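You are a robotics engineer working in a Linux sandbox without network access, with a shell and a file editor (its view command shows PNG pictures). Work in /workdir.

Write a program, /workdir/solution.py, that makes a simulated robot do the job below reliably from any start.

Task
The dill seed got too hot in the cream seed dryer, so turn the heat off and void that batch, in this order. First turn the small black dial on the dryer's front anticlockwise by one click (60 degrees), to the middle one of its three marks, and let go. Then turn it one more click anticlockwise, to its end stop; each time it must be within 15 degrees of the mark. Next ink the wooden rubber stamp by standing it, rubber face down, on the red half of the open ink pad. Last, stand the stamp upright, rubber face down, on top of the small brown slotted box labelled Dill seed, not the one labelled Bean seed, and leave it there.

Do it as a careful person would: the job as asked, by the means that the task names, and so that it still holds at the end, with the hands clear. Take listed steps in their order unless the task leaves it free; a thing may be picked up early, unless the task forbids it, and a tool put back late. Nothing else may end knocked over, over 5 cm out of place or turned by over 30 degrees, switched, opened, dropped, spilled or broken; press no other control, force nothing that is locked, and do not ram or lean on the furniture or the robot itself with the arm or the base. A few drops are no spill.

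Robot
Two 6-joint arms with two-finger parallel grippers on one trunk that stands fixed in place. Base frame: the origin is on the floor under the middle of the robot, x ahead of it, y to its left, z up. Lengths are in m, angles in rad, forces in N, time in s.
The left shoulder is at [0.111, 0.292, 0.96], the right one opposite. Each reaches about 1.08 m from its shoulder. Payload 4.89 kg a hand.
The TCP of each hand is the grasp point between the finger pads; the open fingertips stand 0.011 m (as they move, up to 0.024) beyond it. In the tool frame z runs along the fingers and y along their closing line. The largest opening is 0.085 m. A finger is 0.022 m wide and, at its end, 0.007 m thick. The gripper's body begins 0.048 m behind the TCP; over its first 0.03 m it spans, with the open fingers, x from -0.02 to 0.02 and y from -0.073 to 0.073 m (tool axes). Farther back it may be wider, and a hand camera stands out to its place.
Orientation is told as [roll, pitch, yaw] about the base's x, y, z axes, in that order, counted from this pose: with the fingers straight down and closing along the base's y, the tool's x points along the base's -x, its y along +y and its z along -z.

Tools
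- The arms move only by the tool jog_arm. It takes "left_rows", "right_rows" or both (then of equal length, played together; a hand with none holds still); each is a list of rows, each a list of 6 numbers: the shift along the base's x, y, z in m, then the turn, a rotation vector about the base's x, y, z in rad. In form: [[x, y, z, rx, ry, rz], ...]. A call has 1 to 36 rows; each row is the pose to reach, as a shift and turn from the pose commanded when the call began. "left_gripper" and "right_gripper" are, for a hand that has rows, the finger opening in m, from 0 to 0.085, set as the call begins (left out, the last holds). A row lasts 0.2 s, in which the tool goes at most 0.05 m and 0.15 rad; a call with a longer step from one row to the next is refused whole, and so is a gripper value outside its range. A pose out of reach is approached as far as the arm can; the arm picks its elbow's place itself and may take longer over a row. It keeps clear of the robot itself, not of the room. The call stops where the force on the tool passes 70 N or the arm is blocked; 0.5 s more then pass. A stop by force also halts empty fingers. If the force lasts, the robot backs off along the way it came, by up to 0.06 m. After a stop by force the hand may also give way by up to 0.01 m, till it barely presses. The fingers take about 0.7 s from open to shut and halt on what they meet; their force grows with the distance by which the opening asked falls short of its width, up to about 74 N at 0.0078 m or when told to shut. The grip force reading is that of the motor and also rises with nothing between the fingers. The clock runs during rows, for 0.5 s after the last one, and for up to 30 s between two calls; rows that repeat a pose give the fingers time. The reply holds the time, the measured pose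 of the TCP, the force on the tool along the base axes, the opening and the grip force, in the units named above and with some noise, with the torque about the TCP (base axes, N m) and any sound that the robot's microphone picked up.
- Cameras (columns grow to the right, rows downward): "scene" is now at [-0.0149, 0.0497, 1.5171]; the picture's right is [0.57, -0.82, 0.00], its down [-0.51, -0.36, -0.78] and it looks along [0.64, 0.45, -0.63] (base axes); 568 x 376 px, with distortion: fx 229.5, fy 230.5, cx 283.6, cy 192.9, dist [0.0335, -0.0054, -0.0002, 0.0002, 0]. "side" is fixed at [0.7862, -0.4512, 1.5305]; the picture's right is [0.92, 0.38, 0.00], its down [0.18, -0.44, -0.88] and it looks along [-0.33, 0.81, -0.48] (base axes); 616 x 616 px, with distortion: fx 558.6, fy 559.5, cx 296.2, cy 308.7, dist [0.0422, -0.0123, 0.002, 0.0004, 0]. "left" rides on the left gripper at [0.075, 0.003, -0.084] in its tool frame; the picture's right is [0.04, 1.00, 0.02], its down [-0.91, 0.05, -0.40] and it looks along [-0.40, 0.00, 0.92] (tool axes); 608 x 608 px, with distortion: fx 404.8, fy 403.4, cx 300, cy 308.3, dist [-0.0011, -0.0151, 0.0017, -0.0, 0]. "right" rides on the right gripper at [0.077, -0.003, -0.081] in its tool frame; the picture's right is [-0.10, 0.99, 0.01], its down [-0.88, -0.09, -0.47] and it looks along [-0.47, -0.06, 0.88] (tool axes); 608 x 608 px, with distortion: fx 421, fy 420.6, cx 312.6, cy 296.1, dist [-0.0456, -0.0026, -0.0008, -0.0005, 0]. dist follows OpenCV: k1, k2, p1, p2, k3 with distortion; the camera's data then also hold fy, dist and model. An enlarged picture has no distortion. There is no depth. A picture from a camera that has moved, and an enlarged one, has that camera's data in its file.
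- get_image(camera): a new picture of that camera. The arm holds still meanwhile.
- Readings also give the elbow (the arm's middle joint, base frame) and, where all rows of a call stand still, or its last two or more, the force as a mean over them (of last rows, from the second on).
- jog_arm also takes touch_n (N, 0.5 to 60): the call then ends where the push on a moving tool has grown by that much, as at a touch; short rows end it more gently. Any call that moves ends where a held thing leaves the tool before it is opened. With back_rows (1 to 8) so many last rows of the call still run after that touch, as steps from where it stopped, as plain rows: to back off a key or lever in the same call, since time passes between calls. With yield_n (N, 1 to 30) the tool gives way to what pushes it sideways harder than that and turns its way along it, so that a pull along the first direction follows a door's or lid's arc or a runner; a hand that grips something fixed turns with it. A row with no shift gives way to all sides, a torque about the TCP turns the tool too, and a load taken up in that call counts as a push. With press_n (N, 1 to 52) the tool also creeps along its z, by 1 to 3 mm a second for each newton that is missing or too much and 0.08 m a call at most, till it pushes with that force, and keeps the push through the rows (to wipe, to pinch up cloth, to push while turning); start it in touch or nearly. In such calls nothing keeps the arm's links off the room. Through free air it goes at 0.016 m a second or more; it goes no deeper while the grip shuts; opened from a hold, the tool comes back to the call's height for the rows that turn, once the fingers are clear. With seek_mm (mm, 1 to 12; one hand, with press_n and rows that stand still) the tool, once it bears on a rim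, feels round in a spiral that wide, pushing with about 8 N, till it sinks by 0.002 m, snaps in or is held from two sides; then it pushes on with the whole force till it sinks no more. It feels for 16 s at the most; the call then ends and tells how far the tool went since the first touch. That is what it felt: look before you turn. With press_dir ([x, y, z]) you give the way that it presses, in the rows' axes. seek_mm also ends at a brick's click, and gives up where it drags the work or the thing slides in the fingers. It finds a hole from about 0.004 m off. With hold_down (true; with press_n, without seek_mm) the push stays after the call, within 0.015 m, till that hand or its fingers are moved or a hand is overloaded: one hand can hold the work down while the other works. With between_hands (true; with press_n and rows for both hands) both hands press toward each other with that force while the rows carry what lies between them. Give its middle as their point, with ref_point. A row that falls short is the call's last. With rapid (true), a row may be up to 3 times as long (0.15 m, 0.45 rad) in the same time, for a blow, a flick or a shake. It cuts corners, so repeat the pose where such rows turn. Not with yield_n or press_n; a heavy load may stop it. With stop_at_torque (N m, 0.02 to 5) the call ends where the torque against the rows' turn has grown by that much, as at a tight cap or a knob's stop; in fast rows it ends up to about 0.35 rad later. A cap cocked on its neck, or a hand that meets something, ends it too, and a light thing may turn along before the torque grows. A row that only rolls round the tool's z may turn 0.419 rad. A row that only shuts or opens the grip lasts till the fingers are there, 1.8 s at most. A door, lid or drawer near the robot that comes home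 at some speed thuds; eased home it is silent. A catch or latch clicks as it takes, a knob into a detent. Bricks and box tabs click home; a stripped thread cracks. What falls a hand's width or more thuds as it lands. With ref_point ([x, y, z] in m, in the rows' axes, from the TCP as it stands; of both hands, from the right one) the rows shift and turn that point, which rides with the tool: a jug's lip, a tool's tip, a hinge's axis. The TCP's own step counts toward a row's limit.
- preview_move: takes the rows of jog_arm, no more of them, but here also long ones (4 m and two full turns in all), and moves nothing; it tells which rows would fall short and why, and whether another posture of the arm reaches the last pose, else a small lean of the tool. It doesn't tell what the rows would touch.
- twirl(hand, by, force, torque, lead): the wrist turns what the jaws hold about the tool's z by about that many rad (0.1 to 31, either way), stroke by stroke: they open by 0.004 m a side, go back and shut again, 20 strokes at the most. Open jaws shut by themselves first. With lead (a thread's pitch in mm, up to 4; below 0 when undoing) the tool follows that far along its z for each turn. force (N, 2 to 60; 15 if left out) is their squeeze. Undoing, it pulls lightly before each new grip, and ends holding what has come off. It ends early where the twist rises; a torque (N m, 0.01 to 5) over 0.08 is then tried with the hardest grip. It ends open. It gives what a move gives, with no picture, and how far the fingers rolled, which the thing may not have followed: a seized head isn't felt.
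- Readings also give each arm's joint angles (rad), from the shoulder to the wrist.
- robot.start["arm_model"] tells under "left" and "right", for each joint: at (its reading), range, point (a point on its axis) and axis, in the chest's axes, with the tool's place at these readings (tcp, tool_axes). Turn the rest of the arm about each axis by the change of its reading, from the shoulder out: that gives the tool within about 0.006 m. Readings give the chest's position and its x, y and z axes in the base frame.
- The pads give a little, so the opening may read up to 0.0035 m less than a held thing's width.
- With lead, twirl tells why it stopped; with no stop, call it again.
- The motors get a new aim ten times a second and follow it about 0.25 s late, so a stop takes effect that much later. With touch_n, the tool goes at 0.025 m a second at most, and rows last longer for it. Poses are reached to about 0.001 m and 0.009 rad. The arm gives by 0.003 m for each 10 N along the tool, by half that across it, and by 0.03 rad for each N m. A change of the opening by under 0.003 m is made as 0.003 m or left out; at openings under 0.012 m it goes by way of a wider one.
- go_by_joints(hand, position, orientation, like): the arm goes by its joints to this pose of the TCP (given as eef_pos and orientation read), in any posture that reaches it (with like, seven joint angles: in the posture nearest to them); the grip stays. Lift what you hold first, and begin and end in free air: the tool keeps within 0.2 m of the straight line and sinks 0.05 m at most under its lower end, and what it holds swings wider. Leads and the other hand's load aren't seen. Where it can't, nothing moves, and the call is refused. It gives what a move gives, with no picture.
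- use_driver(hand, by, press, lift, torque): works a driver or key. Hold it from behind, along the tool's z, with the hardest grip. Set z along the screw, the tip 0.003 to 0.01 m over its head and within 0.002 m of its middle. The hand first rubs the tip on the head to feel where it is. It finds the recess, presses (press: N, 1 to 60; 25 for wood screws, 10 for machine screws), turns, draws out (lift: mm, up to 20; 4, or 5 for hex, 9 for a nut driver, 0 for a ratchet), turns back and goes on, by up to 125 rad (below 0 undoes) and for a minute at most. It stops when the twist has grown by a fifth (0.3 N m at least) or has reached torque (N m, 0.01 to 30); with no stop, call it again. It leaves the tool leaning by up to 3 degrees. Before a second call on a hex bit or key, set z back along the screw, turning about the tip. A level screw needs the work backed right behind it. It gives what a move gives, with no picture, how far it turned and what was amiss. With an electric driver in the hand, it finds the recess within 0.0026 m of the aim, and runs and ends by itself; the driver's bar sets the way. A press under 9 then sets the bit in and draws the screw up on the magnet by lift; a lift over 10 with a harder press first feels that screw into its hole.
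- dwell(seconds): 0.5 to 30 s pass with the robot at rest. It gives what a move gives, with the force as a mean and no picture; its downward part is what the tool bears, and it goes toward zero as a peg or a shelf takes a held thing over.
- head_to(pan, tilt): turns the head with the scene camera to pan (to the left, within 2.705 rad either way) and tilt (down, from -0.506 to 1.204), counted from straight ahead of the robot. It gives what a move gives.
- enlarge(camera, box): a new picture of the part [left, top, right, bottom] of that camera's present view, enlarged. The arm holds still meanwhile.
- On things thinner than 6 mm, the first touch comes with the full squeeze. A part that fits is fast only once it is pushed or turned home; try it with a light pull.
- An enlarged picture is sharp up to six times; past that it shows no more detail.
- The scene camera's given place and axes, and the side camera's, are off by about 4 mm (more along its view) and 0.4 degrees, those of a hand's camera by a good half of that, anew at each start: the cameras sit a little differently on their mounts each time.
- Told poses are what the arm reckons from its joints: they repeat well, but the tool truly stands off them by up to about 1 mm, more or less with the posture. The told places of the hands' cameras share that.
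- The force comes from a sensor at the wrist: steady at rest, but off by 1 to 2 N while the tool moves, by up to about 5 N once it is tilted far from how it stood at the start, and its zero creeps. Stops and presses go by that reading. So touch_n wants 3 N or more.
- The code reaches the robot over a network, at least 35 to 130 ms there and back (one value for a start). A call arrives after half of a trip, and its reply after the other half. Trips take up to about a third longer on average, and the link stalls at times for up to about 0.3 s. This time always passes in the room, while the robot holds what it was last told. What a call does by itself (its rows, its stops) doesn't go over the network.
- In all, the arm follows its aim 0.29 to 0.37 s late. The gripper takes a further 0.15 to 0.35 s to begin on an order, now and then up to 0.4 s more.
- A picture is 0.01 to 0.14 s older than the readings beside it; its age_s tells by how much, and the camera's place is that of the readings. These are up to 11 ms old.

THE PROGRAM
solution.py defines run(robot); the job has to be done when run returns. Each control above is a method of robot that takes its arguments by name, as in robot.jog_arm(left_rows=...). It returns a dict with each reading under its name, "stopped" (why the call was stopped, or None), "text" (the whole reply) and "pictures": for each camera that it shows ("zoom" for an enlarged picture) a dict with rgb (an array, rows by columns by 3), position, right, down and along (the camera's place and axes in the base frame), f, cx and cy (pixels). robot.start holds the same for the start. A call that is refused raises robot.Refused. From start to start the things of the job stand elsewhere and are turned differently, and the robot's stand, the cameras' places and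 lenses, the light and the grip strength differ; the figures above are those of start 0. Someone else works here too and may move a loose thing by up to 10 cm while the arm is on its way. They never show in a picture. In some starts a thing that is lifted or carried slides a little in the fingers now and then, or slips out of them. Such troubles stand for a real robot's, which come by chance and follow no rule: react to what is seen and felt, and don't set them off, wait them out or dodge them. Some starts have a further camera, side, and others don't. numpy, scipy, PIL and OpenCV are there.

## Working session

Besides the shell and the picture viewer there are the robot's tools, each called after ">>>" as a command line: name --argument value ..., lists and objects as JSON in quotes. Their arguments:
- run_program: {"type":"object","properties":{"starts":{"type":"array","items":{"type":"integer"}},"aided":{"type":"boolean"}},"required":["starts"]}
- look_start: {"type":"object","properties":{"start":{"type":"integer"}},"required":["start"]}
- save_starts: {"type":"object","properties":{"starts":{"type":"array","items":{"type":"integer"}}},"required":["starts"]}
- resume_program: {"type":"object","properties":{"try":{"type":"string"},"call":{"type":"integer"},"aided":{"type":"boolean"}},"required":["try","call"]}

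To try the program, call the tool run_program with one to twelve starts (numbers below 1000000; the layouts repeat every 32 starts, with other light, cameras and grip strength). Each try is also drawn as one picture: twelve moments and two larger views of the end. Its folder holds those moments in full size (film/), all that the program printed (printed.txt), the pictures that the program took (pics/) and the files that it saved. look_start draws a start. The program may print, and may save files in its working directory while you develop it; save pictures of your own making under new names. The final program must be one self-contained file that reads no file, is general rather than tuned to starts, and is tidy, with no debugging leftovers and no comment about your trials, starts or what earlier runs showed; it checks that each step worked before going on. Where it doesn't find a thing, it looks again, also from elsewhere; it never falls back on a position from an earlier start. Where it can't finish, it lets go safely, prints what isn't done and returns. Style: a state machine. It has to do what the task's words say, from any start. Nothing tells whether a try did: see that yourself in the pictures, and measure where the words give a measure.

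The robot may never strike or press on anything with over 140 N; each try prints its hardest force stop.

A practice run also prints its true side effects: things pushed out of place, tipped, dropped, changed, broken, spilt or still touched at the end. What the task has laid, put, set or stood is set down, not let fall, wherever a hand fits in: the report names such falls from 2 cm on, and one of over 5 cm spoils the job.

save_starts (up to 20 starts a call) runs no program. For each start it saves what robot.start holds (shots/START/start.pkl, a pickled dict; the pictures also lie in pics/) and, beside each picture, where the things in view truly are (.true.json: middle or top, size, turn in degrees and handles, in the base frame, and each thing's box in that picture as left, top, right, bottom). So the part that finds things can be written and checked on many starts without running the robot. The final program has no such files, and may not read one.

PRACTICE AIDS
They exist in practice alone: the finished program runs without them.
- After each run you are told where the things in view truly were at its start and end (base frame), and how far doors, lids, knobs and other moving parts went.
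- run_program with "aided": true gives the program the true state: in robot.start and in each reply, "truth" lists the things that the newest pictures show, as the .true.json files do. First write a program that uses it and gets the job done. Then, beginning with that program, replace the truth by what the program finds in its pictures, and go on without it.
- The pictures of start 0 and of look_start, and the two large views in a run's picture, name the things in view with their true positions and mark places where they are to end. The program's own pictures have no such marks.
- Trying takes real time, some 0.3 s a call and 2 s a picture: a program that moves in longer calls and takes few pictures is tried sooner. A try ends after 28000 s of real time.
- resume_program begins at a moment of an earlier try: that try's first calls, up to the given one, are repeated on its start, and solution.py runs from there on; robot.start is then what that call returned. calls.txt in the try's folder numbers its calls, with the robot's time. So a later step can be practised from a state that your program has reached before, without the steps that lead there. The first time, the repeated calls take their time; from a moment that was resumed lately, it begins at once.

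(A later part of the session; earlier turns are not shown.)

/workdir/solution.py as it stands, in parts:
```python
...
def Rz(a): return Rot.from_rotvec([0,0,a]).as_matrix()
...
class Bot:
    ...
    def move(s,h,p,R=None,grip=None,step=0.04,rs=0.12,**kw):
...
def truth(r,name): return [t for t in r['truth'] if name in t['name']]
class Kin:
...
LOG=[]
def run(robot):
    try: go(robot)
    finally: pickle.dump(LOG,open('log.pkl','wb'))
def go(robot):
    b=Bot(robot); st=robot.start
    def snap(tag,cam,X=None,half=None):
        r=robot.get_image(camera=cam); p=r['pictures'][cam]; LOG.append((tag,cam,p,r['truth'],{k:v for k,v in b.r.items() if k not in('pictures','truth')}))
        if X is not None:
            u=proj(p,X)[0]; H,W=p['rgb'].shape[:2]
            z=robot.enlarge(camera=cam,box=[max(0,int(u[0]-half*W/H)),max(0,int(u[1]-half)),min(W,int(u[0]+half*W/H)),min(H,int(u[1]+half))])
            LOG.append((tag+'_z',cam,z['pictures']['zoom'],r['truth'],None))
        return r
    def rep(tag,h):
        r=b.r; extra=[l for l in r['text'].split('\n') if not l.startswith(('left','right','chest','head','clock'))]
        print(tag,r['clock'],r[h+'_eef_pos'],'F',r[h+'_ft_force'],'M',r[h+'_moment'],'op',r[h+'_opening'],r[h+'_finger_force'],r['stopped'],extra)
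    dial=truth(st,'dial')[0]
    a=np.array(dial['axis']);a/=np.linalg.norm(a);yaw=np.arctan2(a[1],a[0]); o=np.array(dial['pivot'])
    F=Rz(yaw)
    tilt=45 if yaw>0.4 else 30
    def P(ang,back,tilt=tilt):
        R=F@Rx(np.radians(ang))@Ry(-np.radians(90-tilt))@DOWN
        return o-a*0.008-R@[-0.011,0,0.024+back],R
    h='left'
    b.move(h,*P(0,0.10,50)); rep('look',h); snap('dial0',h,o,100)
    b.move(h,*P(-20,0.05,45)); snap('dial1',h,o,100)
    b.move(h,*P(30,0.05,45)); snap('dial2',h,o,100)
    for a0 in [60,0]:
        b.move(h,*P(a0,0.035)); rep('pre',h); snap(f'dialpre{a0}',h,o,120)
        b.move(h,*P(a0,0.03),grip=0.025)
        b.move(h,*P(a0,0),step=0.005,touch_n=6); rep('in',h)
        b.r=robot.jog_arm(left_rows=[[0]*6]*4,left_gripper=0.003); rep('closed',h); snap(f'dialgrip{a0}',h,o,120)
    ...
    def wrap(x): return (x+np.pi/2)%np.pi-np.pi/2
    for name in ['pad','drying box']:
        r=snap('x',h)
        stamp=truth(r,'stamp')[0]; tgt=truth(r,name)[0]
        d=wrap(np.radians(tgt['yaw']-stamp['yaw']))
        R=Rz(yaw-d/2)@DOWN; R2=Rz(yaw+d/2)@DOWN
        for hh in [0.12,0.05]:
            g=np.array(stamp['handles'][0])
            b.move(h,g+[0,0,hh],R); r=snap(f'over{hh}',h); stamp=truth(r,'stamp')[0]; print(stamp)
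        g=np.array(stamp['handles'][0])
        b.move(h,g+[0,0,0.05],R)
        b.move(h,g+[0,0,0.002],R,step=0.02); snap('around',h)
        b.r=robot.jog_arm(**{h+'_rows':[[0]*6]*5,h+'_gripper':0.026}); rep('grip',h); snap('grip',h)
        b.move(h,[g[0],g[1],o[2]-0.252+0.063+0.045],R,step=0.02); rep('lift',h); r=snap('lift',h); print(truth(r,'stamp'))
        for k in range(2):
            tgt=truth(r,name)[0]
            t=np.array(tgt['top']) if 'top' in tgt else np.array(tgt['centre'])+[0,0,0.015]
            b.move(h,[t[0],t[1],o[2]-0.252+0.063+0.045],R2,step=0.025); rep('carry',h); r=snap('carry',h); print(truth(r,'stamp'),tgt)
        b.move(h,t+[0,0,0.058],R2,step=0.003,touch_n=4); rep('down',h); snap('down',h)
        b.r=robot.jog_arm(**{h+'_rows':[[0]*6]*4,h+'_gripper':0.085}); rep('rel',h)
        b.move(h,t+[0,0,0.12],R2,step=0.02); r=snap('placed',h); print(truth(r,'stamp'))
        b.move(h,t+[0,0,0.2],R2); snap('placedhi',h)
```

>>> run_program --starts '[14,16,5]' --aided true

```text
start 14: the program ran to its end; ended at 97 s after 97 calls; force stops 0; side effects: none; picture: runs/003_start14/film.png
truly, at the start (base frame, m): seed dryer heat dial middle [0.711, 0.339, 1.117], turned to 60.0 degrees (shut -60.0, open 60.0); rubber stamp middle [0.563, -0.221, 0.904], turned -103.0 degrees; ink pad top [0.729, -0.362, 0.879], turned 86.0 degrees; seed drying box middle [0.685, -0.182, 0.88], turned -178.0 degrees; seed dryer start key middle [0.718, 0.134, 1.117], slid to -0.0 (shut 0.0, open 0.003)
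truly, at the end (base frame, m): seed dryer heat dial middle [0.711, 0.339, 1.117], turned to -60.0 degrees (shut -60.0, open 60.0); rubber stamp middle [0.684, -0.183, 0.934], turned -178.0 degrees; ink pad top [0.729, -0.362, 0.879], turned 86.0 degrees; seed drying box middle [0.685, -0.182, 0.88], turned -178.0 degrees; disc polisher start key middle [0.806, -0.135, 0.908], slid to -0.0 (shut 0.0, open 0.003); ink pad middle [0.693, -0.359, 0.873], turned 86.0 degrees; tape eraser erase key middle [0.818, -0.375, 0.928], slid to -0.0 (shut 0.0, open 0.003); seed drying box middle [0.636, 0.014, 0.88], turned -90.0 degrees; disc polisher lid middle [0.908, -0.085, 0.925], turned to -0.0 degrees (shut 0.0, open 95.0); disc polisher middle [0.894, -0.085, 0.891], turned -90.0 degrees; seed dryer start key middle [0.718, 0.134, 1.117], slid to -0.0 (shut 0.0, open 0.003); tape eraser middle [0.895, -0.325, 0.895], turned -90.0 degrees; badge blank middle [0.719, -0.479, 0.868], turned -144.0 degrees; seed dryer door middle [0.726, 0.232, 0.978], turned to 0.0 degrees (shut 0.0, open 100.0)
truly, parts that move: seed dryer heat dial turns from -60 (shut) to 60 (open) degrees: 60 at the start, -60 to 60 on the way, -60 at the end; seed dryer start key slides from 0 (shut) to 3 (open) mm: -0 at the start, -0 to -0 on the way, -0 at the end; seed dryer door turns from 0 (shut) to 100 (open) degrees: 0 at the start, 0 to 0 on the way, 0 at the end; disc polisher start key slides from 0 (shut) to 3 (open) mm: -0 at the start, -0 to -0 on the way, -0 at the end; disc polisher lid turns from 0 (shut) to 95 (open) degrees: -0 at the start, -0 to -0 on the way, -0 at the end; tape eraser erase key slides from 0 (shut) to 3 (open) mm: -0 at the start, -0 to -0 on the way, -0 at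 the end; badge press arm turns from 0 (shut) to 32 (open) degrees: -0 at the start, -0 to -0 on the way, -0 at the end
': [[0.729, -0.362, 0.94]]}]
{'name': 'rubber stamp', 'centre': [0.729, -0.362, 0.918], 'size': [0.062, 0.032, 0.078], 'yaw': -94.0, 'tilt': 0, 'foot_top_z': [0.879, 0.957], 'handles': [[0.729, -0.362, 0.94]]}
{'name': 'rubber stamp', 'centre': [0.729, -0.362, 0.918], 'size': [0.062, 0.032, 0.078], 'yaw': -94.0, 'tilt': 0, 'foot_top_z': [0.879, 0.957], 'handles': [[0.729, -0.362, 0.94]]}
grip 82.9 [0.7288, -0.3621, 0.9421] F [0.0, 0.2, 0.4] M [-0.02, 0.0, 0.02] op 0.0308 36.1 None []
lift 84.2 [0.7292, -0.3624, 0.9725] F [-0.1, 0.2, -0.7] M [-0.05, 0.0, 0.01] op 0.0308 35.9 None []
[{'name': 'rubber stamp', 'centre': [0.729, -0.363, 0.949], 'size': [0.062, 0.032, 0.078], 'yaw': -94.0, 'tilt': 0, 'foot_top_z': [0.91, 0.988], 'handles': [[0.729, -0.363, 0.971]]}]
carry 87.7 [0.6853, -0.1815, 0.9735] F [0.0, -0.7, -0.4] M [0.08, -0.01, 0.01] op 0.0308 36.2 None []
[{'name': 'rubber stamp', 'centre': [0.685, -0.181, 0.949], 'size': [0.062, 0.032, 0.078], 'yaw': -178.0, 'tilt': 1, 'foot_top_z': [0.91, 0.989], 'handles': [[0.685, -0.181, 0.971]]}] {'name': 'seed drying box', 'centre': [0.685, -0.182, 0.88], 'size': [0.1, 0.07, 0.03], 'yaw': -178.0, 'tilt': 0, 'foot_top_z': [0.865, 0.895]}
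carry 88.8 [0.6846, -0.1813, 0.9728] F [0.3, -0.7, -0.3] M [0.08, 0.04, 0.01] op 0.0308 36.4 None []
[{'name': 'rubber stamp', 'centre': [0.685, -0.181, 0.949], 'size': [0.062, 0.032, 0.078], 'yaw': -178.0, 'tilt': 1, 'foot_top_z': [0.91, 0.988], 'handles': [[0.684, -0.181, 0.971]]}] {'name': 'seed drying box', 'centre': [0.685, -0.182, 0.88], 'size': [0.1, 0.07, 0.03], 'yaw': -178.0, 'tilt': 0, 'foot_top_z': [0.865, 0.895]}
STOP stopped in row 7 (right hand): the force on the tool changed by as much as was asked; the commanded pose now lies on the row's line, as far along as the tool got
down 91.0 [0.6847, -0.1823, 0.9581] F [-0.2, -0.1, 1.0] M [-0.02, 0.07, 0.0] op 0.0308 36.0 stopped in row 7 (right hand): the force on the tool changed by as much as was asked; the commanded pose now lies on the row's line, as far along as the tool got ["stopped in row 7 (right hand): the force on the tool changed by as much as was asked; the commanded pose now lies on the row's line, as far along as the tool got"]
rel 93.5 [0.6847, -0.1823, 0.9582] F [0.3, -0.3, 0.1] M [0.03, 0.03, 0.02] op 0.0848 0.1 None []
[{'name': 'rubber stamp', 'centre': [0.684, -0.183, 0.934], 'size': [0.062, 0.032, 0.078], 'yaw': -178.0, 'tilt': 0, 'foot_top_z': [0.895, 0.973], 'handles': [[0.684, -0.183, 0.956]]}]

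start 16: the program ran to its end; ended at 92 s after 98 calls; force stops 0; side effects: none; picture: runs/003_start16/film.png
truly, at the start (base frame, m): seed dryer heat dial middle [0.252, 0.777, 1.108], turned to 60.0 degrees (shut -60.0, open 60.0); rubber stamp middle [0.631, 0.35, 0.895], turned 35.0 degrees; ink pad top [0.677, 0.177, 0.87], turned 41.0 degrees; seed drying box middle [0.546, 0.41, 0.871], turned -73.0 degrees; seed dryer start key middle [0.395, 0.63, 1.108], slid to -0.0 (shut 0.0, open 0.003); seed dryer door middle [0.336, 0.708, 0.968], turned to 0.0 degrees (shut 0.0, open 100.0); seed drying box middle [0.416, 0.486, 0.871], turned -47.0 degrees
truly, at the end (base frame, m): seed dryer heat dial middle [0.252, 0.777, 1.108], turned to -59.7 degrees (shut -60.0, open 60.0); rubber stamp middle [0.547, 0.41, 0.925], turned 107.0 degrees; ink pad top [0.677, 0.177, 0.87], turned 41.0 degrees; seed drying box middle [0.546, 0.41, 0.871], turned -73.0 degrees; disc polisher start key middle [0.642, 0.491, 0.898], slid to -0.0 (shut 0.0, open 0.003); seed drying box middle [0.416, 0.486, 0.871], turned -47.0 degrees; seed dryer start key middle [0.395, 0.63, 1.108], slid to -0.0 (shut 0.0, open 0.003); disc polisher lid middle [0.683, 0.597, 0.915], turned to -0.0 degrees (shut 0.0, open 95.0); disc polisher middle [0.674, 0.588, 0.881], turned -47.0 degrees; tape eraser erase key middle [0.813, 0.322, 0.918], slid to -0.0 (shut 0.0, open 0.003); ink pad middle [0.653, 0.204, 0.864], turned 41.0 degrees; tape eraser middle [0.837, 0.412, 0.886], turned -47.0 degrees; seed dryer door middle [0.336, 0.708, 0.968], turned to 0.0 degrees (shut 0.0, open 100.0); seed dryer middle [0.434, 0.802, 0.998], turned -47.0 degrees; disc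 polisher cord middle [0.833, 0.646, 0.881]; badge blank middle [0.822, 0.176, 0.858], turned -88.0 degrees
truly, parts that move: seed dryer heat dial turns from -60 (shut) to 60 (open) degrees: 60 at the start, -59.7 to 60 on the way, -59.7 at the end; seed dryer start key slides from 0 (shut) to 3 (open) mm: -0 at the start, -0 to -0 on the way, -0 at the end; seed dryer door turns from 0 (shut) to 100 (open) degrees: 0 at the start, 0 to 0 on the way, 0 at the end; disc polisher start key slides from 0 (shut) to 3 (open) mm: -0 at the start, -0 to -0 on the way, -0 at the end; disc polisher lid turns from 0 (shut) to 95 (open) degrees: -0 at the start, -0 to -0 on the way, -0 at the end; tape eraser erase key slides from 0 (shut) to 3 (open) mm: -0 at the start, -0 to -0 on the way, -0 at the end; badge press arm turns from 0 (shut) to 32 (open) degrees: -0 at the start, -0 to -0 on the way, -0 at the end
ot_top_z': [0.87, 0.948], 'handles': [[0.677, 0.175, 0.931]]}]
{'name': 'rubber stamp', 'centre': [0.677, 0.175, 0.909], 'size': [0.062, 0.032, 0.078], 'yaw': 40.0, 'tilt': 0, 'foot_top_z': [0.87, 0.948], 'handles': [[0.677, 0.175, 0.931]]}
{'name': 'rubber stamp', 'centre': [0.677, 0.175, 0.909], 'size': [0.062, 0.032, 0.078], 'yaw': 40.0, 'tilt': 0, 'foot_top_z': [0.87, 0.948], 'handles': [[0.677, 0.175, 0.931]]}
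grip 79.8 [0.6777, 0.1754, 0.9325] F [0.0, -0.3, 0.0] M [0.06, 0.0, 0.01] op 0.0308 18.4 None []
lift 81.0 [0.6768, 0.1748, 0.9635] F [-0.1, -0.3, -1.1] M [0.05, -0.01, -0.01] op 0.0308 18.5 None []
[{'name': 'rubber stamp', 'centre': [0.676, 0.175, 0.94], 'size': [0.062, 0.032, 0.078], 'yaw': 41.0, 'tilt': 0, 'foot_top_z': [0.901, 0.979], 'handles': [[0.676, 0.175, 0.962]]}]
carry 83.9 [0.5452, 0.4104, 0.9645] F [-0.3, -0.2, -0.4] M [0.02, -0.06, 0.01] op 0.0308 18.5 None []
[{'name': 'rubber stamp', 'centre': [0.545, 0.41, 0.941], 'size': [0.062, 0.032, 0.078], 'yaw': 107.0, 'tilt': 0, 'foot_top_z': [0.902, 0.98], 'handles': [[0.545, 0.41, 0.963]]}] {'name': 'seed drying box', 'centre': [0.546, 0.41, 0.871], 'size': [0.1, 0.07, 0.03], 'yaw': -73.0, 'tilt': 0, 'foot_top_z': [0.856, 0.886]}
carry 84.9 [0.5461, 0.4093, 0.9645] F [0.0, 0.5, -0.3] M [-0.06, 0.0, -0.01] op 0.0308 18.3 None []
[{'name': 'rubber stamp', 'centre': [0.546, 0.409, 0.941], 'size': [0.062, 0.032, 0.078], 'yaw': 107.0, 'tilt': 0, 'foot_top_z': [0.902, 0.98], 'handles': [[0.546, 0.409, 0.963]]}] {'name': 'seed drying box', 'centre': [0.546, 0.41, 0.871], 'size': [0.1, 0.07, 0.03], 'yaw': -73.0, 'tilt': 0, 'foot_top_z': [0.856, 0.886]}
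STOP stopped in row 7 (left hand): the force on the tool changed by as much as was asked; the commanded pose now lies on the row's line, as far along as the tool got
down 87.1 [0.5472, 0.4099, 0.9483] F [0.2, 0.2, 0.1] M [0.01, 0.02, 0.0] op 0.0308 18.3 stopped in row 7 (left hand): the force on the tool changed by as much as was asked; the commanded pose now lies on the row's line, as far along as the tool got ["stopped in row 7 (left hand): the force on the tool changed by as much as was asked; the commanded pose now lies on the row's line, as far along as the tool got"]
rel 89.2 [0.5472, 0.4099, 0.9482] F [0.1, 0.0, -0.3] M [0.01, 0.02, 0.01] op 0.0852 0.1 None []
[{'name': 'rubber stamp', 'centre': [0.547, 0.41, 0.925], 'size': [0.062, 0.032, 0.078], 'yaw': 107.0, 'tilt': 0, 'foot_top_z': [0.886, 0.964], 'handles': [[0.547, 0.41, 0.947]]}]

start 5: the program ran to its end; ended at 98 s after 97 calls; force stops 0; side effects: none; picture: runs/003_start5/film.png
truly, at the start (base frame, m): seed dryer heat dial middle [0.824, -0.187, 1.102], turned to 60.0 degrees (shut -60.0, open 60.0); rubber stamp middle [0.424, -0.582, 0.889], turned 71.0 degrees; ink pad top [0.328, -0.717, 0.864], turned -41.0 degrees; seed drying box middle [0.492, -0.469, 0.865], turned 153.0 degrees
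truly, at the end (base frame, m): seed dryer heat dial middle [0.824, -0.187, 1.102], turned to -60.0 degrees (shut -60.0, open 60.0); rubber stamp middle [0.485, -0.481, 0.919], turned 153.0 degrees; ink pad top [0.328, -0.717, 0.864], turned -41.0 degrees; seed drying box middle [0.492, -0.469, 0.865], turned 153.0 degrees; seed dryer start key middle [0.692, -0.344, 1.102], slid to -0.0 (shut 0.0, open 0.003); seed drying box middle [0.551, -0.38, 0.865], turned -131.0 degrees; disc polisher start key middle [0.579, -0.604, 0.893], slid to -0.0 (shut 0.0, open 0.003); disc polisher lid middle [0.689, -0.634, 0.91], turned to -0.0 degrees (shut 0.0, open 95.0); disc polisher middle [0.679, -0.625, 0.876], turned -131.0 degrees; seed dryer door middle [0.764, -0.277, 0.963], turned to 0.0 degrees (shut 0.0, open 100.0); ink pad middle [0.351, -0.689, 0.858], turned -41.0 degrees; tape eraser erase key middle [0.428, -0.791, 0.913], slid to -0.0 (shut 0.0, open 0.003); tape eraser middle [0.52, -0.806, 0.88], turned -131.0 degrees; seed dryer middle [0.867, -0.365, 0.993], turned -131.0 degrees
truly, parts that move: seed dryer heat dial turns from -60 (shut) to 60 (open) degrees: 60 at the start, -60 to 60 on the way, -60 at the end; seed dryer start key slides from 0 (shut) to 3 (open) mm: -0 at the start, -0 to -0 on the way, -0 at the end; seed dryer door turns from 0 (shut) to 100 (open) degrees: 0 at the start, 0 to 0 on the way, 0 at the end; disc polisher start key slides from 0 (shut) to 3 (open) mm: -0 at the start, -0 to -0 on the way, -0 at the end; disc polisher lid turns from 0 (shut) to 95 (open) degrees: -0 at the start, -0 to -0 on the way, -0 at the end; tape eraser erase key slides from 0 (shut) to 3 (open) mm: -0 at the start, -0 to -0 on the way, -0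 at the end; badge press arm turns from 0 (shut) to 32 (open) degrees: -0 at the start, -0 to -0 on the way, -0 at the end
asked; the commanded pose now lies on the row's line, as far along as the tool got ["stopped in row 13 (right hand): the force on the tool changed by as much as was asked; the commanded pose now lies on the row's line, as far along as the tool got"]
rel 72.9 [0.3281, -0.7166, 0.9267] F [0.1, 0.0, -0.1] M [-0.01, 0.0, 0.01] op 0.0851 0.1 None []
[{'name': 'rubber stamp', 'centre': [0.327, -0.72, 0.903], 'size': [0.062, 0.032, 0.078], 'yaw': 141.0, 'tilt': 0, 'foot_top_z': [0.864, 0.942], 'handles': [[0.327, -0.72, 0.925]]}]
{'name': 'rubber stamp', 'centre': [0.327, -0.72, 0.903], 'size': [0.062, 0.032, 0.078], 'yaw': 141.0, 'tilt': 0, 'foot_top_z': [0.864, 0.942], 'handles': [[0.327, -0.72, 0.925]]}
{'name': 'rubber stamp', 'centre': [0.327, -0.72, 0.903], 'size': [0.062, 0.032, 0.078], 'yaw': 141.0, 'tilt': 0, 'foot_top_z': [0.864, 0.942], 'handles': [[0.327, -0.72, 0.925]]}
grip 83.6 [0.3271, -0.7197, 0.928] F [0.4, -0.2, 0.2] M [0.02, 0.07, 0.02] op 0.0307 33.6 None []
lift 85.7 [0.327, -0.7196, 0.9573] F [-0.1, 0.0, -0.7] M [0.02, -0.01, -0.01] op 0.03 25.1 None []
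[{'name': 'rubber stamp', 'centre': [0.327, -0.72, 0.929], 'size': [0.062, 0.032, 0.078], 'yaw': 142.0, 'tilt': 1, 'foot_top_z': [0.89, 0.968], 'handles': [[0.327, -0.72, 0.951]]}]
carry 89.1 [0.4916, -0.469, 0.9579] F [0.1, -0.3, -1.2] M [0.05, -0.01, 0.01] op 0.0297 23.7 None []
[{'name': 'rubber stamp', 'centre': [0.489, -0.473, 0.943], 'size': [0.062, 0.032, 0.078], 'yaw': 153.0, 'tilt': 13, 'foot_top_z': [0.901, 0.986], 'handles': [[0.492, -0.469, 0.964]]}] {'name': 'seed drying box', 'centre': [0.492, -0.469, 0.865], 'size': [0.1, 0.07, 0.03], 'yaw': 153.0, 'tilt': 0, 'foot_top_z': [0.85, 0.88]}
carry 90.1 [0.4922, -0.4699, 0.9578] F [0.3, -0.4, -0.7] M [0.06, 0.03, 0.01] op 0.0297 24.1 None []
[{'name': 'rubber stamp', 'centre': [0.49, -0.474, 0.943], 'size': [0.062, 0.032, 0.078], 'yaw': 153.0, 'tilt': 14, 'foot_top_z': [0.9, 0.986], 'handles': [[0.493, -0.47, 0.964]]}] {'name': 'seed drying box', 'centre': [0.492, -0.469, 0.865], 'size': [0.1, 0.07, 0.03], 'yaw': 153.0, 'tilt': 0, 'foot_top_z': [0.85, 0.88]}
down 92.3 [0.4921, -0.4689, 0.9383] F [0.2, 0.1, -0.5] M [-0.02, 0.01, 0.02] op 0.0297 23.4 None []
rel 94.7 [0.4921, -0.4689, 0.9381] F [0.6, 0.1, -0.1] M [-0.03, 0.07, 0.02] op 0.0851 0.1 None []
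[{'name': 'rubber stamp', 'centre': [0.485, -0.481, 0.919], 'size': [0.062, 0.032, 0.078], 'yaw': 153.0, 'tilt': 0, 'foot_top_z': [0.88, 0.958], 'handles': [[0.485, -0.481, 0.941]]}]
```

```bash
cd /workdir; for s in 14 16; do head -24 runs/003_start$s/printed.txt | cut -c1-260; done; cat runs/003_start5/printed.txt | cut -c1-230; ls -la runs/003_start5; df -h .
```

```text
look 2.8 [0.6222, 0.3392, 1.2048] F [0.1, -1.9, 0.8] M [0.26, 0.03, 0.18] op 0.0852 0.0 None []
pre 9.0 [0.6548, 0.3212, 1.1267] F [-0.9, -2.9, 2.5] M [0.01, 0.23, 0.36] op 0.0852 0.1 None []
in 12.8 [0.6841, 0.3365, 1.1186] F [-1.3, -3.2, 2.6] M [-0.01, 0.23, 0.36] op 0.0252 0.1 None []
closed 15.0 [0.6841, 0.3367, 1.1191] F [-0.6, -2.9, 5.7] M [0.01, 0.26, 0.4] op 0.0068 44.0 None []
turn 16.8 [0.6842, 0.3375, 1.1197] F [0.0, -3.2, 5.2] M [0.14, -0.17, 0.17] op 0.0068 44.1 None []
turn 18.4 [0.6841, 0.3383, 1.1204] F [1.7, -3.1, 7.3] M [0.22, 0.55, 0.6] op 0.0068 43.6 None []
turn 20.0 [0.6841, 0.3394, 1.1204] F [0.9, -3.8, 4.9] M [0.26, -0.17, 0.4] op 0.0068 44.0 None ['heard: click']
0.1
open 22.1 [0.6842, 0.3394, 1.1198] F [0.0, -2.4, 0.9] M [0.24, 0.08, 0.31] op 0.0296 0.0 None []
0.0
pre 24.9 [0.6548, 0.3393, 1.1376] F [0.2, -3.0, 0.8] M [0.27, 0.09, 0.38] op 0.0852 0.0 None []
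in 29.1 [0.685, 0.3387, 1.1197] F [-0.7, -2.4, 1.6] M [0.21, 0.1, 0.34] op 0.0252 0.1 None []
closed 31.3 [0.6851, 0.3395, 1.1196] F [-0.2, 0.6, 1.7] M [0.24, -0.05, 0.34] op 0.0068 44.1 None []
turn 33.1 [0.6848, 0.3404, 1.1195] F [-0.1, 0.9, 1.5] M [0.3, 0.27, 0.35] op 0.0068 44.7 None []
turn 34.8 [0.6846, 0.3409, 1.119] F [0.4, -0.1, 3.5] M [0.3, 0.01, 0.56] op 0.0068 43.7 None []
turn 36.4 [0.6845, 0.3415, 1.1183] F [1.5, -0.9, 5.3] M [0.3, -0.08, 0.8] op 0.0068 43.7 None ['heard: click']
-60.0
open 38.9 [0.6845, 0.3415, 1.1183] F [-0.7, -4.0, 1.0] M [0.27, 0.08, 0.58] op 0.0296 0.1 None []
-60.0
{'name': 'rubber stamp', 'centre': [0.563, -0.221, 0.904], 'size': [0.062, 0.032, 0.078], 'yaw': -103.0, 'tilt': 0, 'foot_top_z': [0.865, 0.943], 'handles': [[0.563, -0.221, 0.926]]}
{'name': 'rubber stamp', 'centre': [0.563, -0.221, 0.904], 'size': [0.062, 0.032, 0.078], 'yaw': -103.0, 'tilt': 0, 'foot_top_z': [0.865, 0.943], 'handles': [[0.563, -0.221, 0.926]]}
grip 60.1 [0.563, -0.221, 0.9285] F [-0.2, 0.0, 0.2] M [0.02, -0.03, 0.03] op 0.03 27.4 None []
lift 61.6 [0.5629, -0.2211, 0.9728] F [0.0, 0.4, -0.8] M [-0.08, 0.0, 0.02] op 0.03 27.3 None []
[{'name': 'rubber stamp', 'centre': [0.563, -0.221, 0.949], 'size': [0.062, 0.032, 0.078], 'yaw': -103.0, 'tilt': 1, 'foot_top_z': [0.909, 0.988], 'handles': [[0.562, -0.221, 0.97]]}]
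look 2.7 [0.1874, 0.7179, 1.1955] F [1.7, 0.7, 1.2] M [-0.16, 0.24, 0.16] op 0.0852 0.1 None []
pre 8.5 [0.2358, 0.7223, 1.125] F [0.7, 0.1, 1.7] M [-0.29, 0.1, 0.23] op 0.0852 0.2 None []
in 12.1 [0.2394, 0.7545, 1.1128] F [0.4, -0.2, 1.6] M [-0.26, 0.06, 0.21] op 0.0256 0.1 None []
closed 14.8 [0.2395, 0.7545, 1.1126] F [0.4, -0.6, 1.4] M [-0.23, 0.07, 0.21] op 0.0068 18.9 None []
turn 16.4 [0.238, 0.7559, 1.1153] F [-0.1, 1.4, 2.4] M [-0.27, 0.25, 0.28] op 0.0068 18.9 None []
turn 17.9 [0.2363, 0.7581, 1.1169] F [-0.8, 0.7, 1.4] M [-0.17, 0.22, 0.08] op 0.0068 18.5 None []
turn 19.4 [0.2339, 0.7603, 1.1176] F [0.9, 0.4, 0.7] M [-0.12, 0.25, 0.07] op 0.0068 19.0 None ['heard: click']
-0.0
open 21.3 [0.2339, 0.7603, 1.1176] F [1.6, 0.4, 0.9] M [-0.12, 0.22, 0.2] op 0.03 0.1 None []
-0.1
pre 23.9 [0.2158, 0.7441, 1.1424] F [1.3, 0.5, 0.7] M [-0.12, 0.18, 0.16] op 0.0852 0.1 None []
in 27.4 [0.2342, 0.761, 1.1173] F [0.9, 0.3, 1.4] M [-0.16, 0.18, 0.16] op 0.0252 0.2 None []
closed 29.3 [0.2339, 0.7605, 1.1176] F [1.6, -0.2, 5.1] M [-0.32, 0.35, 0.21] op 0.0068 19.5 None []
turn 30.9 [0.2317, 0.7631, 1.117] F [2.6, -1.2, 1.6] M [-0.02, 0.18, -0.07] op 0.0068 18.7 None []
turn 32.4 [0.2296, 0.7653, 1.1154] F [5.3, -1.7, 1.7] M [0.03, 0.2, 0.0] op 0.0068 19.0 None []
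turn 33.9 [0.228, 0.7669, 1.1128] F [4.2, 1.1, 2.2] M [0.01, 0.37, -0.1] op 0.0068 18.7 None ['heard: click']
-59.7
open 35.6 [0.228, 0.7668, 1.1128] F [3.9, 1.8, 2.3] M [-0.12, 0.49, -0.13] op 0.03 0.1 None []
-59.7
{'name': 'rubber stamp', 'centre': [0.631, 0.35, 0.895], 'size': [0.062, 0.032, 0.078], 'yaw': 35.0, 'tilt': 0, 'foot_top_z': [0.856, 0.934], 'handles': [[0.631, 0.35, 0.917]]}
{'name': 'rubber stamp', 'centre': [0.631, 0.35, 0.895], 'size': [0.062, 0.032, 0.078], 'yaw': 35.0, 'tilt': 0, 'foot_top_z': [0.856, 0.934], 'handles': [[0.631, 0.35, 0.917]]}
grip 58.8 [0.6309, 0.3507, 0.9196] F [-0.2, 0.1, -0.2] M [-0.01, -0.04, 0.0] op 0.0308 18.3 None []
lift 60.2 [0.6314, 0.3499, 0.9638] F [0.0, 0.0, -0.9] M [0.0, -0.01, -0.01] op 0.0308 17.4 None []
[{'name': 'rubber stamp', 'centre': [0.631, 0.349, 0.939], 'size': [0.062, 0.032, 0.078], 'yaw': 35.0, 'tilt': 1, 'foot_top_z': [0.9, 0.979], 'handles': [[0.631, 0.35, 0.961]]}]
look 4.3 [0.7577, -0.1284, 1.1898] F [0.6, -1.2, 0.5] M [0.2, 0.03, 0.03] op 0.0851 0.0 None []
pre 10.2 [0.7697, -0.1622, 1.1114] F [-0.7, -3.1, 1.0] M [0.22, 0.0, 0.41] op 0.0851 0.0 None []
in 13.9 [0.8024, -0.1709, 1.1037] F [-1.5, -3.3, 0.8] M [0.2, -0.08, 0.45] op 0.0244 0.0 None []
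closed 16.5 [0.8028, -0.1707, 1.1042] F [-0.7, -3.2, 3.8] M [0.11, -0.14, 0.43] op 0.0069 42.9 None []
turn 18.1 [0.803, -0.1701, 1.1048] F [0.8, -3.4, 4.6] M [0.19, -0.14, 0.35] op 0.0069 43.1 None []
turn 19.7 [0.8036, -0.1695, 1.1055] F [0.9, -4.0, 4.4] M [0.3, -0.05, 0.3] op 0.0069 43.0 None []
turn 21.2 [0.8041, -0.1687, 1.1054] F [1.6, -3.2, 4.0] M [0.2, -0.18, 0.2] op 0.0069 42.8 None ['heard: click']
-0.2
open 23.8 [0.8041, -0.1688, 1.1054] F [0.2, -2.9, -0.1] M [0.24, -0.11, 0.22] op 0.0297 0.1 None []
-0.3
pre 26.5 [0.7811, -0.1495, 1.1223] F [0.2, -2.4, 0.4] M [0.26, -0.06, 0.19] op 0.0851 0.0 None []
in 30.1 [0.8045, -0.1698, 1.1054] F [0.3, -1.9, 0.4] M [0.23, -0.04, 0.14] op 0.0251 0.1 None []
closed 32.1 [0.8047, -0.1692, 1.1056] F [1.1, 0.6, 1.3] M [0.28, 0.07, 0.12] op 0.0069 36.6 None []
turn 33.7 [0.805, -0.1685, 1.1054] F [2.7, -3.5, 2.4] M [0.27, -0.06, 0.14] op 0.0069 36.5 None []
turn 35.3 [0.8058, -0.1678, 1.105] F [0.0, -4.9, 3.8] M [0.12, -0.24, 0.28] op 0.0069 36.6 None []
turn 37.0 [0.8061, -0.1673, 1.1043] F [1.6, -5.1, 3.3] M [0.2, -0.09, 0.14] op 0.0069 36.2 None ['heard: click']
-59.9
open 39.0 [0.8061, -0.1676, 1.1035] F [0.6, -4.0, 0.0] M [0.17, -0.1, 0.14] op 0.0297 0.1 None []
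-60.0
{'name': 'rubber stamp', 'centre': [0.424, -0.582, 0.889], 'size': [0.062, 0.032, 0.078], 'yaw': 71.0, 'tilt': 0, 'foot_top_z': [0.85, 0.928], 'handles': [[0.424, -0.582, 0.911]]}
{'name': 'rubber stamp', 'centre': [0.424, -0.582, 0.889], 'size': [0.062, 0.032, 0.078], 'yaw': 71.0, 'tilt': 0, 'foot_top_z': [0.85, 0.928], 'handles': [[0.424, -0.582, 0.911]]}
grip 61.9 [0.4241, -0.5824, 0.9125] F [0.4, 0.2, 0.2] M [-0.05, 0.06, 0.01] op 0.0314 29.6 None []
lift 63.3 [0.4238, -0.5819, 0.9585] F [0.2, 0.1, -1.1] M [-0.02, 0.0, -0.01] op 0.0314 29.7 None []
[{'name': 'rubber stamp', 'centre': [0.424, -0.582, 0.936], 'size': [0.062, 0.032, 0.078], 'yaw': 71.0, 'tilt': 0, 'foot_top_z': [0.896, 0.975], 'handles': [[0.424, -0.582, 0.957]]}]
carry 66.1 [0.3277, -0.7174, 0.9575] F [0.2, 0.1, -0.8] M [-0.01, 0.03, 0.01] op 0.0304 27.6 None []
[{'name': 'rubber stamp', 'centre': [0.328, -0.719, 0.935], 'size': [0.062, 0.032, 0.078], 'yaw': 142.0, 'tilt': 3, 'foot_top_z': [0.895, 0.976], 'handles': [[0.328, -0.718, 0.957]]}] {'name': 'ink pad', 'top': [0.328, -0.717, 0.8
carry 67.1 [0.3283, -0.7167, 0.9581] F [0.3, 0.0, -0.3] M [0.01, 0.04, 0.0] op 0.0304 27.8 None []
[{'name': 'rubber stamp', 'centre': [0.328, -0.718, 0.936], 'size': [0.062, 0.032, 0.078], 'yaw': 142.0, 'tilt': 3, 'foot_top_z': [0.896, 0.976], 'handles': [[0.329, -0.717, 0.958]]}] {'name': 'ink pad', 'top': [0.328, -0.717, 0.8
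STOP stopped in row 13 (right hand): the force on the tool changed by as much as was asked; the commanded pose now lies on the row's line, as far along as the tool got
down 70.5 [0.3289, -0.7171, 0.9268] F [-0.1, 0.1, 0.0] M [-0.02, -0.07, 0.0] op 0.0304 27.5 stopped in row 13 (right hand): the force on the tool changed by as much as was asked; the commanded pose now lies on the row's line, as f
rel 72.9 [0.3281, -0.7166, 0.9267] F [0.1, 0.0, -0.1] M [-0.01, 0.0, 0.01] op 0.0851 0.1 None []
[{'name': 'rubber stamp', 'centre': [0.327, -0.72, 0.903], 'size': [0.062, 0.032, 0.078], 'yaw': 141.0, 'tilt': 0, 'foot_top_z': [0.864, 0.942], 'handles': [[0.327, -0.72, 0.925]]}]
{'name': 'rubber stamp', 'centre': [0.327, -0.72, 0.903], 'size': [0.062, 0.032, 0.078], 'yaw': 141.0, 'tilt': 0, 'foot_top_z': [0.864, 0.942], 'handles': [[0.327, -0.72, 0.925]]}
{'name': 'rubber stamp', 'centre': [0.327, -0.72, 0.903], 'size': [0.062, 0.032, 0.078], 'yaw': 141.0, 'tilt': 0, 'foot_top_z': [0.864, 0.942], 'handles': [[0.327, -0.72, 0.925]]}
grip 83.6 [0.3271, -0.7197, 0.928] F [0.4, -0.2, 0.2] M [0.02, 0.07, 0.02] op 0.0307 33.6 None []
lift 85.7 [0.327, -0.7196, 0.9573] F [-0.1, 0.0, -0.7] M [0.02, -0.01, -0.01] op 0.03 25.1 None []
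[{'name': 'rubber stamp', 'centre': [0.327, -0.72, 0.929], 'size': [0.062, 0.032, 0.078], 'yaw': 142.0, 'tilt': 1, 'foot_top_z': [0.89, 0.968], 'handles': [[0.327, -0.72, 0.951]]}]
carry 89.1 [0.4916, -0.469, 0.9579] F [0.1, -0.3, -1.2] M [0.05, -0.01, 0.01] op 0.0297 23.7 None []
[{'name': 'rubber stamp', 'centre': [0.489, -0.473, 0.943], 'size': [0.062, 0.032, 0.078], 'yaw': 153.0, 'tilt': 13, 'foot_top_z': [0.901, 0.986], 'handles': [[0.492, -0.469, 0.964]]}] {'name': 'seed drying box', 'centre': [0.492,
carry 90.1 [0.4922, -0.4699, 0.9578] F [0.3, -0.4, -0.7] M [0.06, 0.03, 0.01] op 0.0297 24.1 None []
[{'name': 'rubber stamp', 'centre': [0.49, -0.474, 0.943], 'size': [0.062, 0.032, 0.078], 'yaw': 153.0, 'tilt': 14, 'foot_top_z': [0.9, 0.986], 'handles': [[0.493, -0.47, 0.964]]}] {'name': 'seed drying box', 'centre': [0.492, -0.
down 92.3 [0.4921, -0.4689, 0.9383] F [0.2, 0.1, -0.5] M [-0.02, 0.01, 0.02] op 0.0297 23.4 None []
rel 94.7 [0.4921, -0.4689, 0.9381] F [0.6, 0.1, -0.1] M [-0.03, 0.07, 0.02] op 0.0851 0.1 None []
[{'name': 'rubber stamp', 'centre': [0.485, -0.481, 0.919], 'size': [0.062, 0.032, 0.078], 'yaw': 153.0, 'tilt': 0, 'foot_top_z': [0.88, 0.958], 'handles': [[0.485, -0.481, 0.941]]}]
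total 50368
drwxr-xr-x 4 agent agent     4096 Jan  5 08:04 .
drwxr-xr-x 7 agent agent     4096 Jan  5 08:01 ..
-rw-r--r-- 1 agent agent     1802 Jan  1  1970 calls.txt
drwxr-xr-x 2 agent agent     4096 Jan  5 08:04 film
-rw-r--r-- 1 agent agent  1468862 Jan  1  1970 film.png
-rw-r--r-- 1 agent agent 50067894 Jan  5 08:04 log.pkl
drwxr-xr-x 2 agent agent     4096 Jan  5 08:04 pics
-rw-r--r-- 1 agent agent     5856 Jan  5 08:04 printed.txt
-rw-r--r-- 1 agent agent     7208 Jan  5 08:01 solution.py
Filesystem      Size  Used Avail Use% Mounted on
/dev/vda        252G  1.8G   80G   3% /
```

View /workdir/runs/003_start16/film.png

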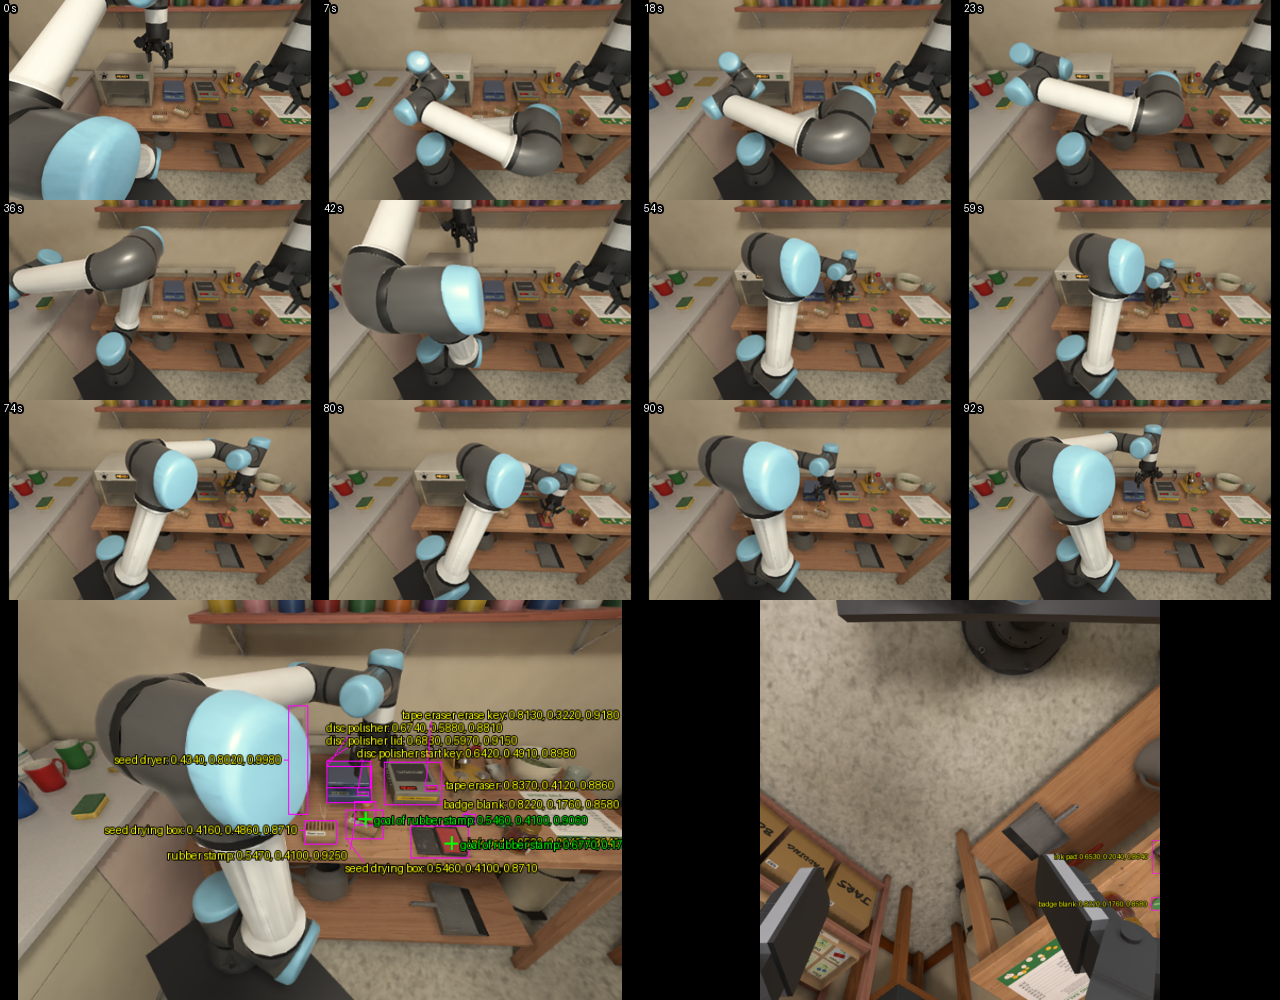

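```bash
cd /workdir; python3 - <<'E'
s=open('solution.py').read()
s=s.replace("""    F=Rz(yaw)
""","""    F=Rz(yaw)
    n=5
    b.r=robot.jog_arm(**{k+'_rows':[[0,0,(1.45-st[k+'_eef_pos'][2])*(i+1)/n,0,0,0] for i in range(n)] for k in ['left','right']}); rep('raise','left')
    snap('scene','scene',o+F@[0,-0.1,0],45)
    snap('scenew','scene',o+F@[-0.07,-0.55,-0.23],60)
""")
s=s.replace("print(truth(r,'stamp'),tgt)","brief(r)").replace("print(truth(r,'stamp'))","brief(r)").replace("print(stamp)","brief(r)")
s=s.replace("def run(robot):","""def brief(r):
    s=truth(r,'stamp')[0];p=truth(r,'pad')[0];b=truth(r,'drying box')[0]
    print('   T stamp',s['centre'],s['yaw'],s['tilt'],'pad',p['top'],p['yaw'],'box',b['centre'],b['yaw'])
def run(robot):""")
s=s.replace("b.move(h,t+[0,0,0.058]","b.move(h,t+[0,0,0.040]")
s=s.replace("    finally: pickle.dump(LOG,open('log.pkl','wb'))","    finally:\n        pickle.dump(LOG,open('log.pkl','wb')); print(' '*1500)")
open('solution.py','w').write(s)
E
```

```text
(no output)
```

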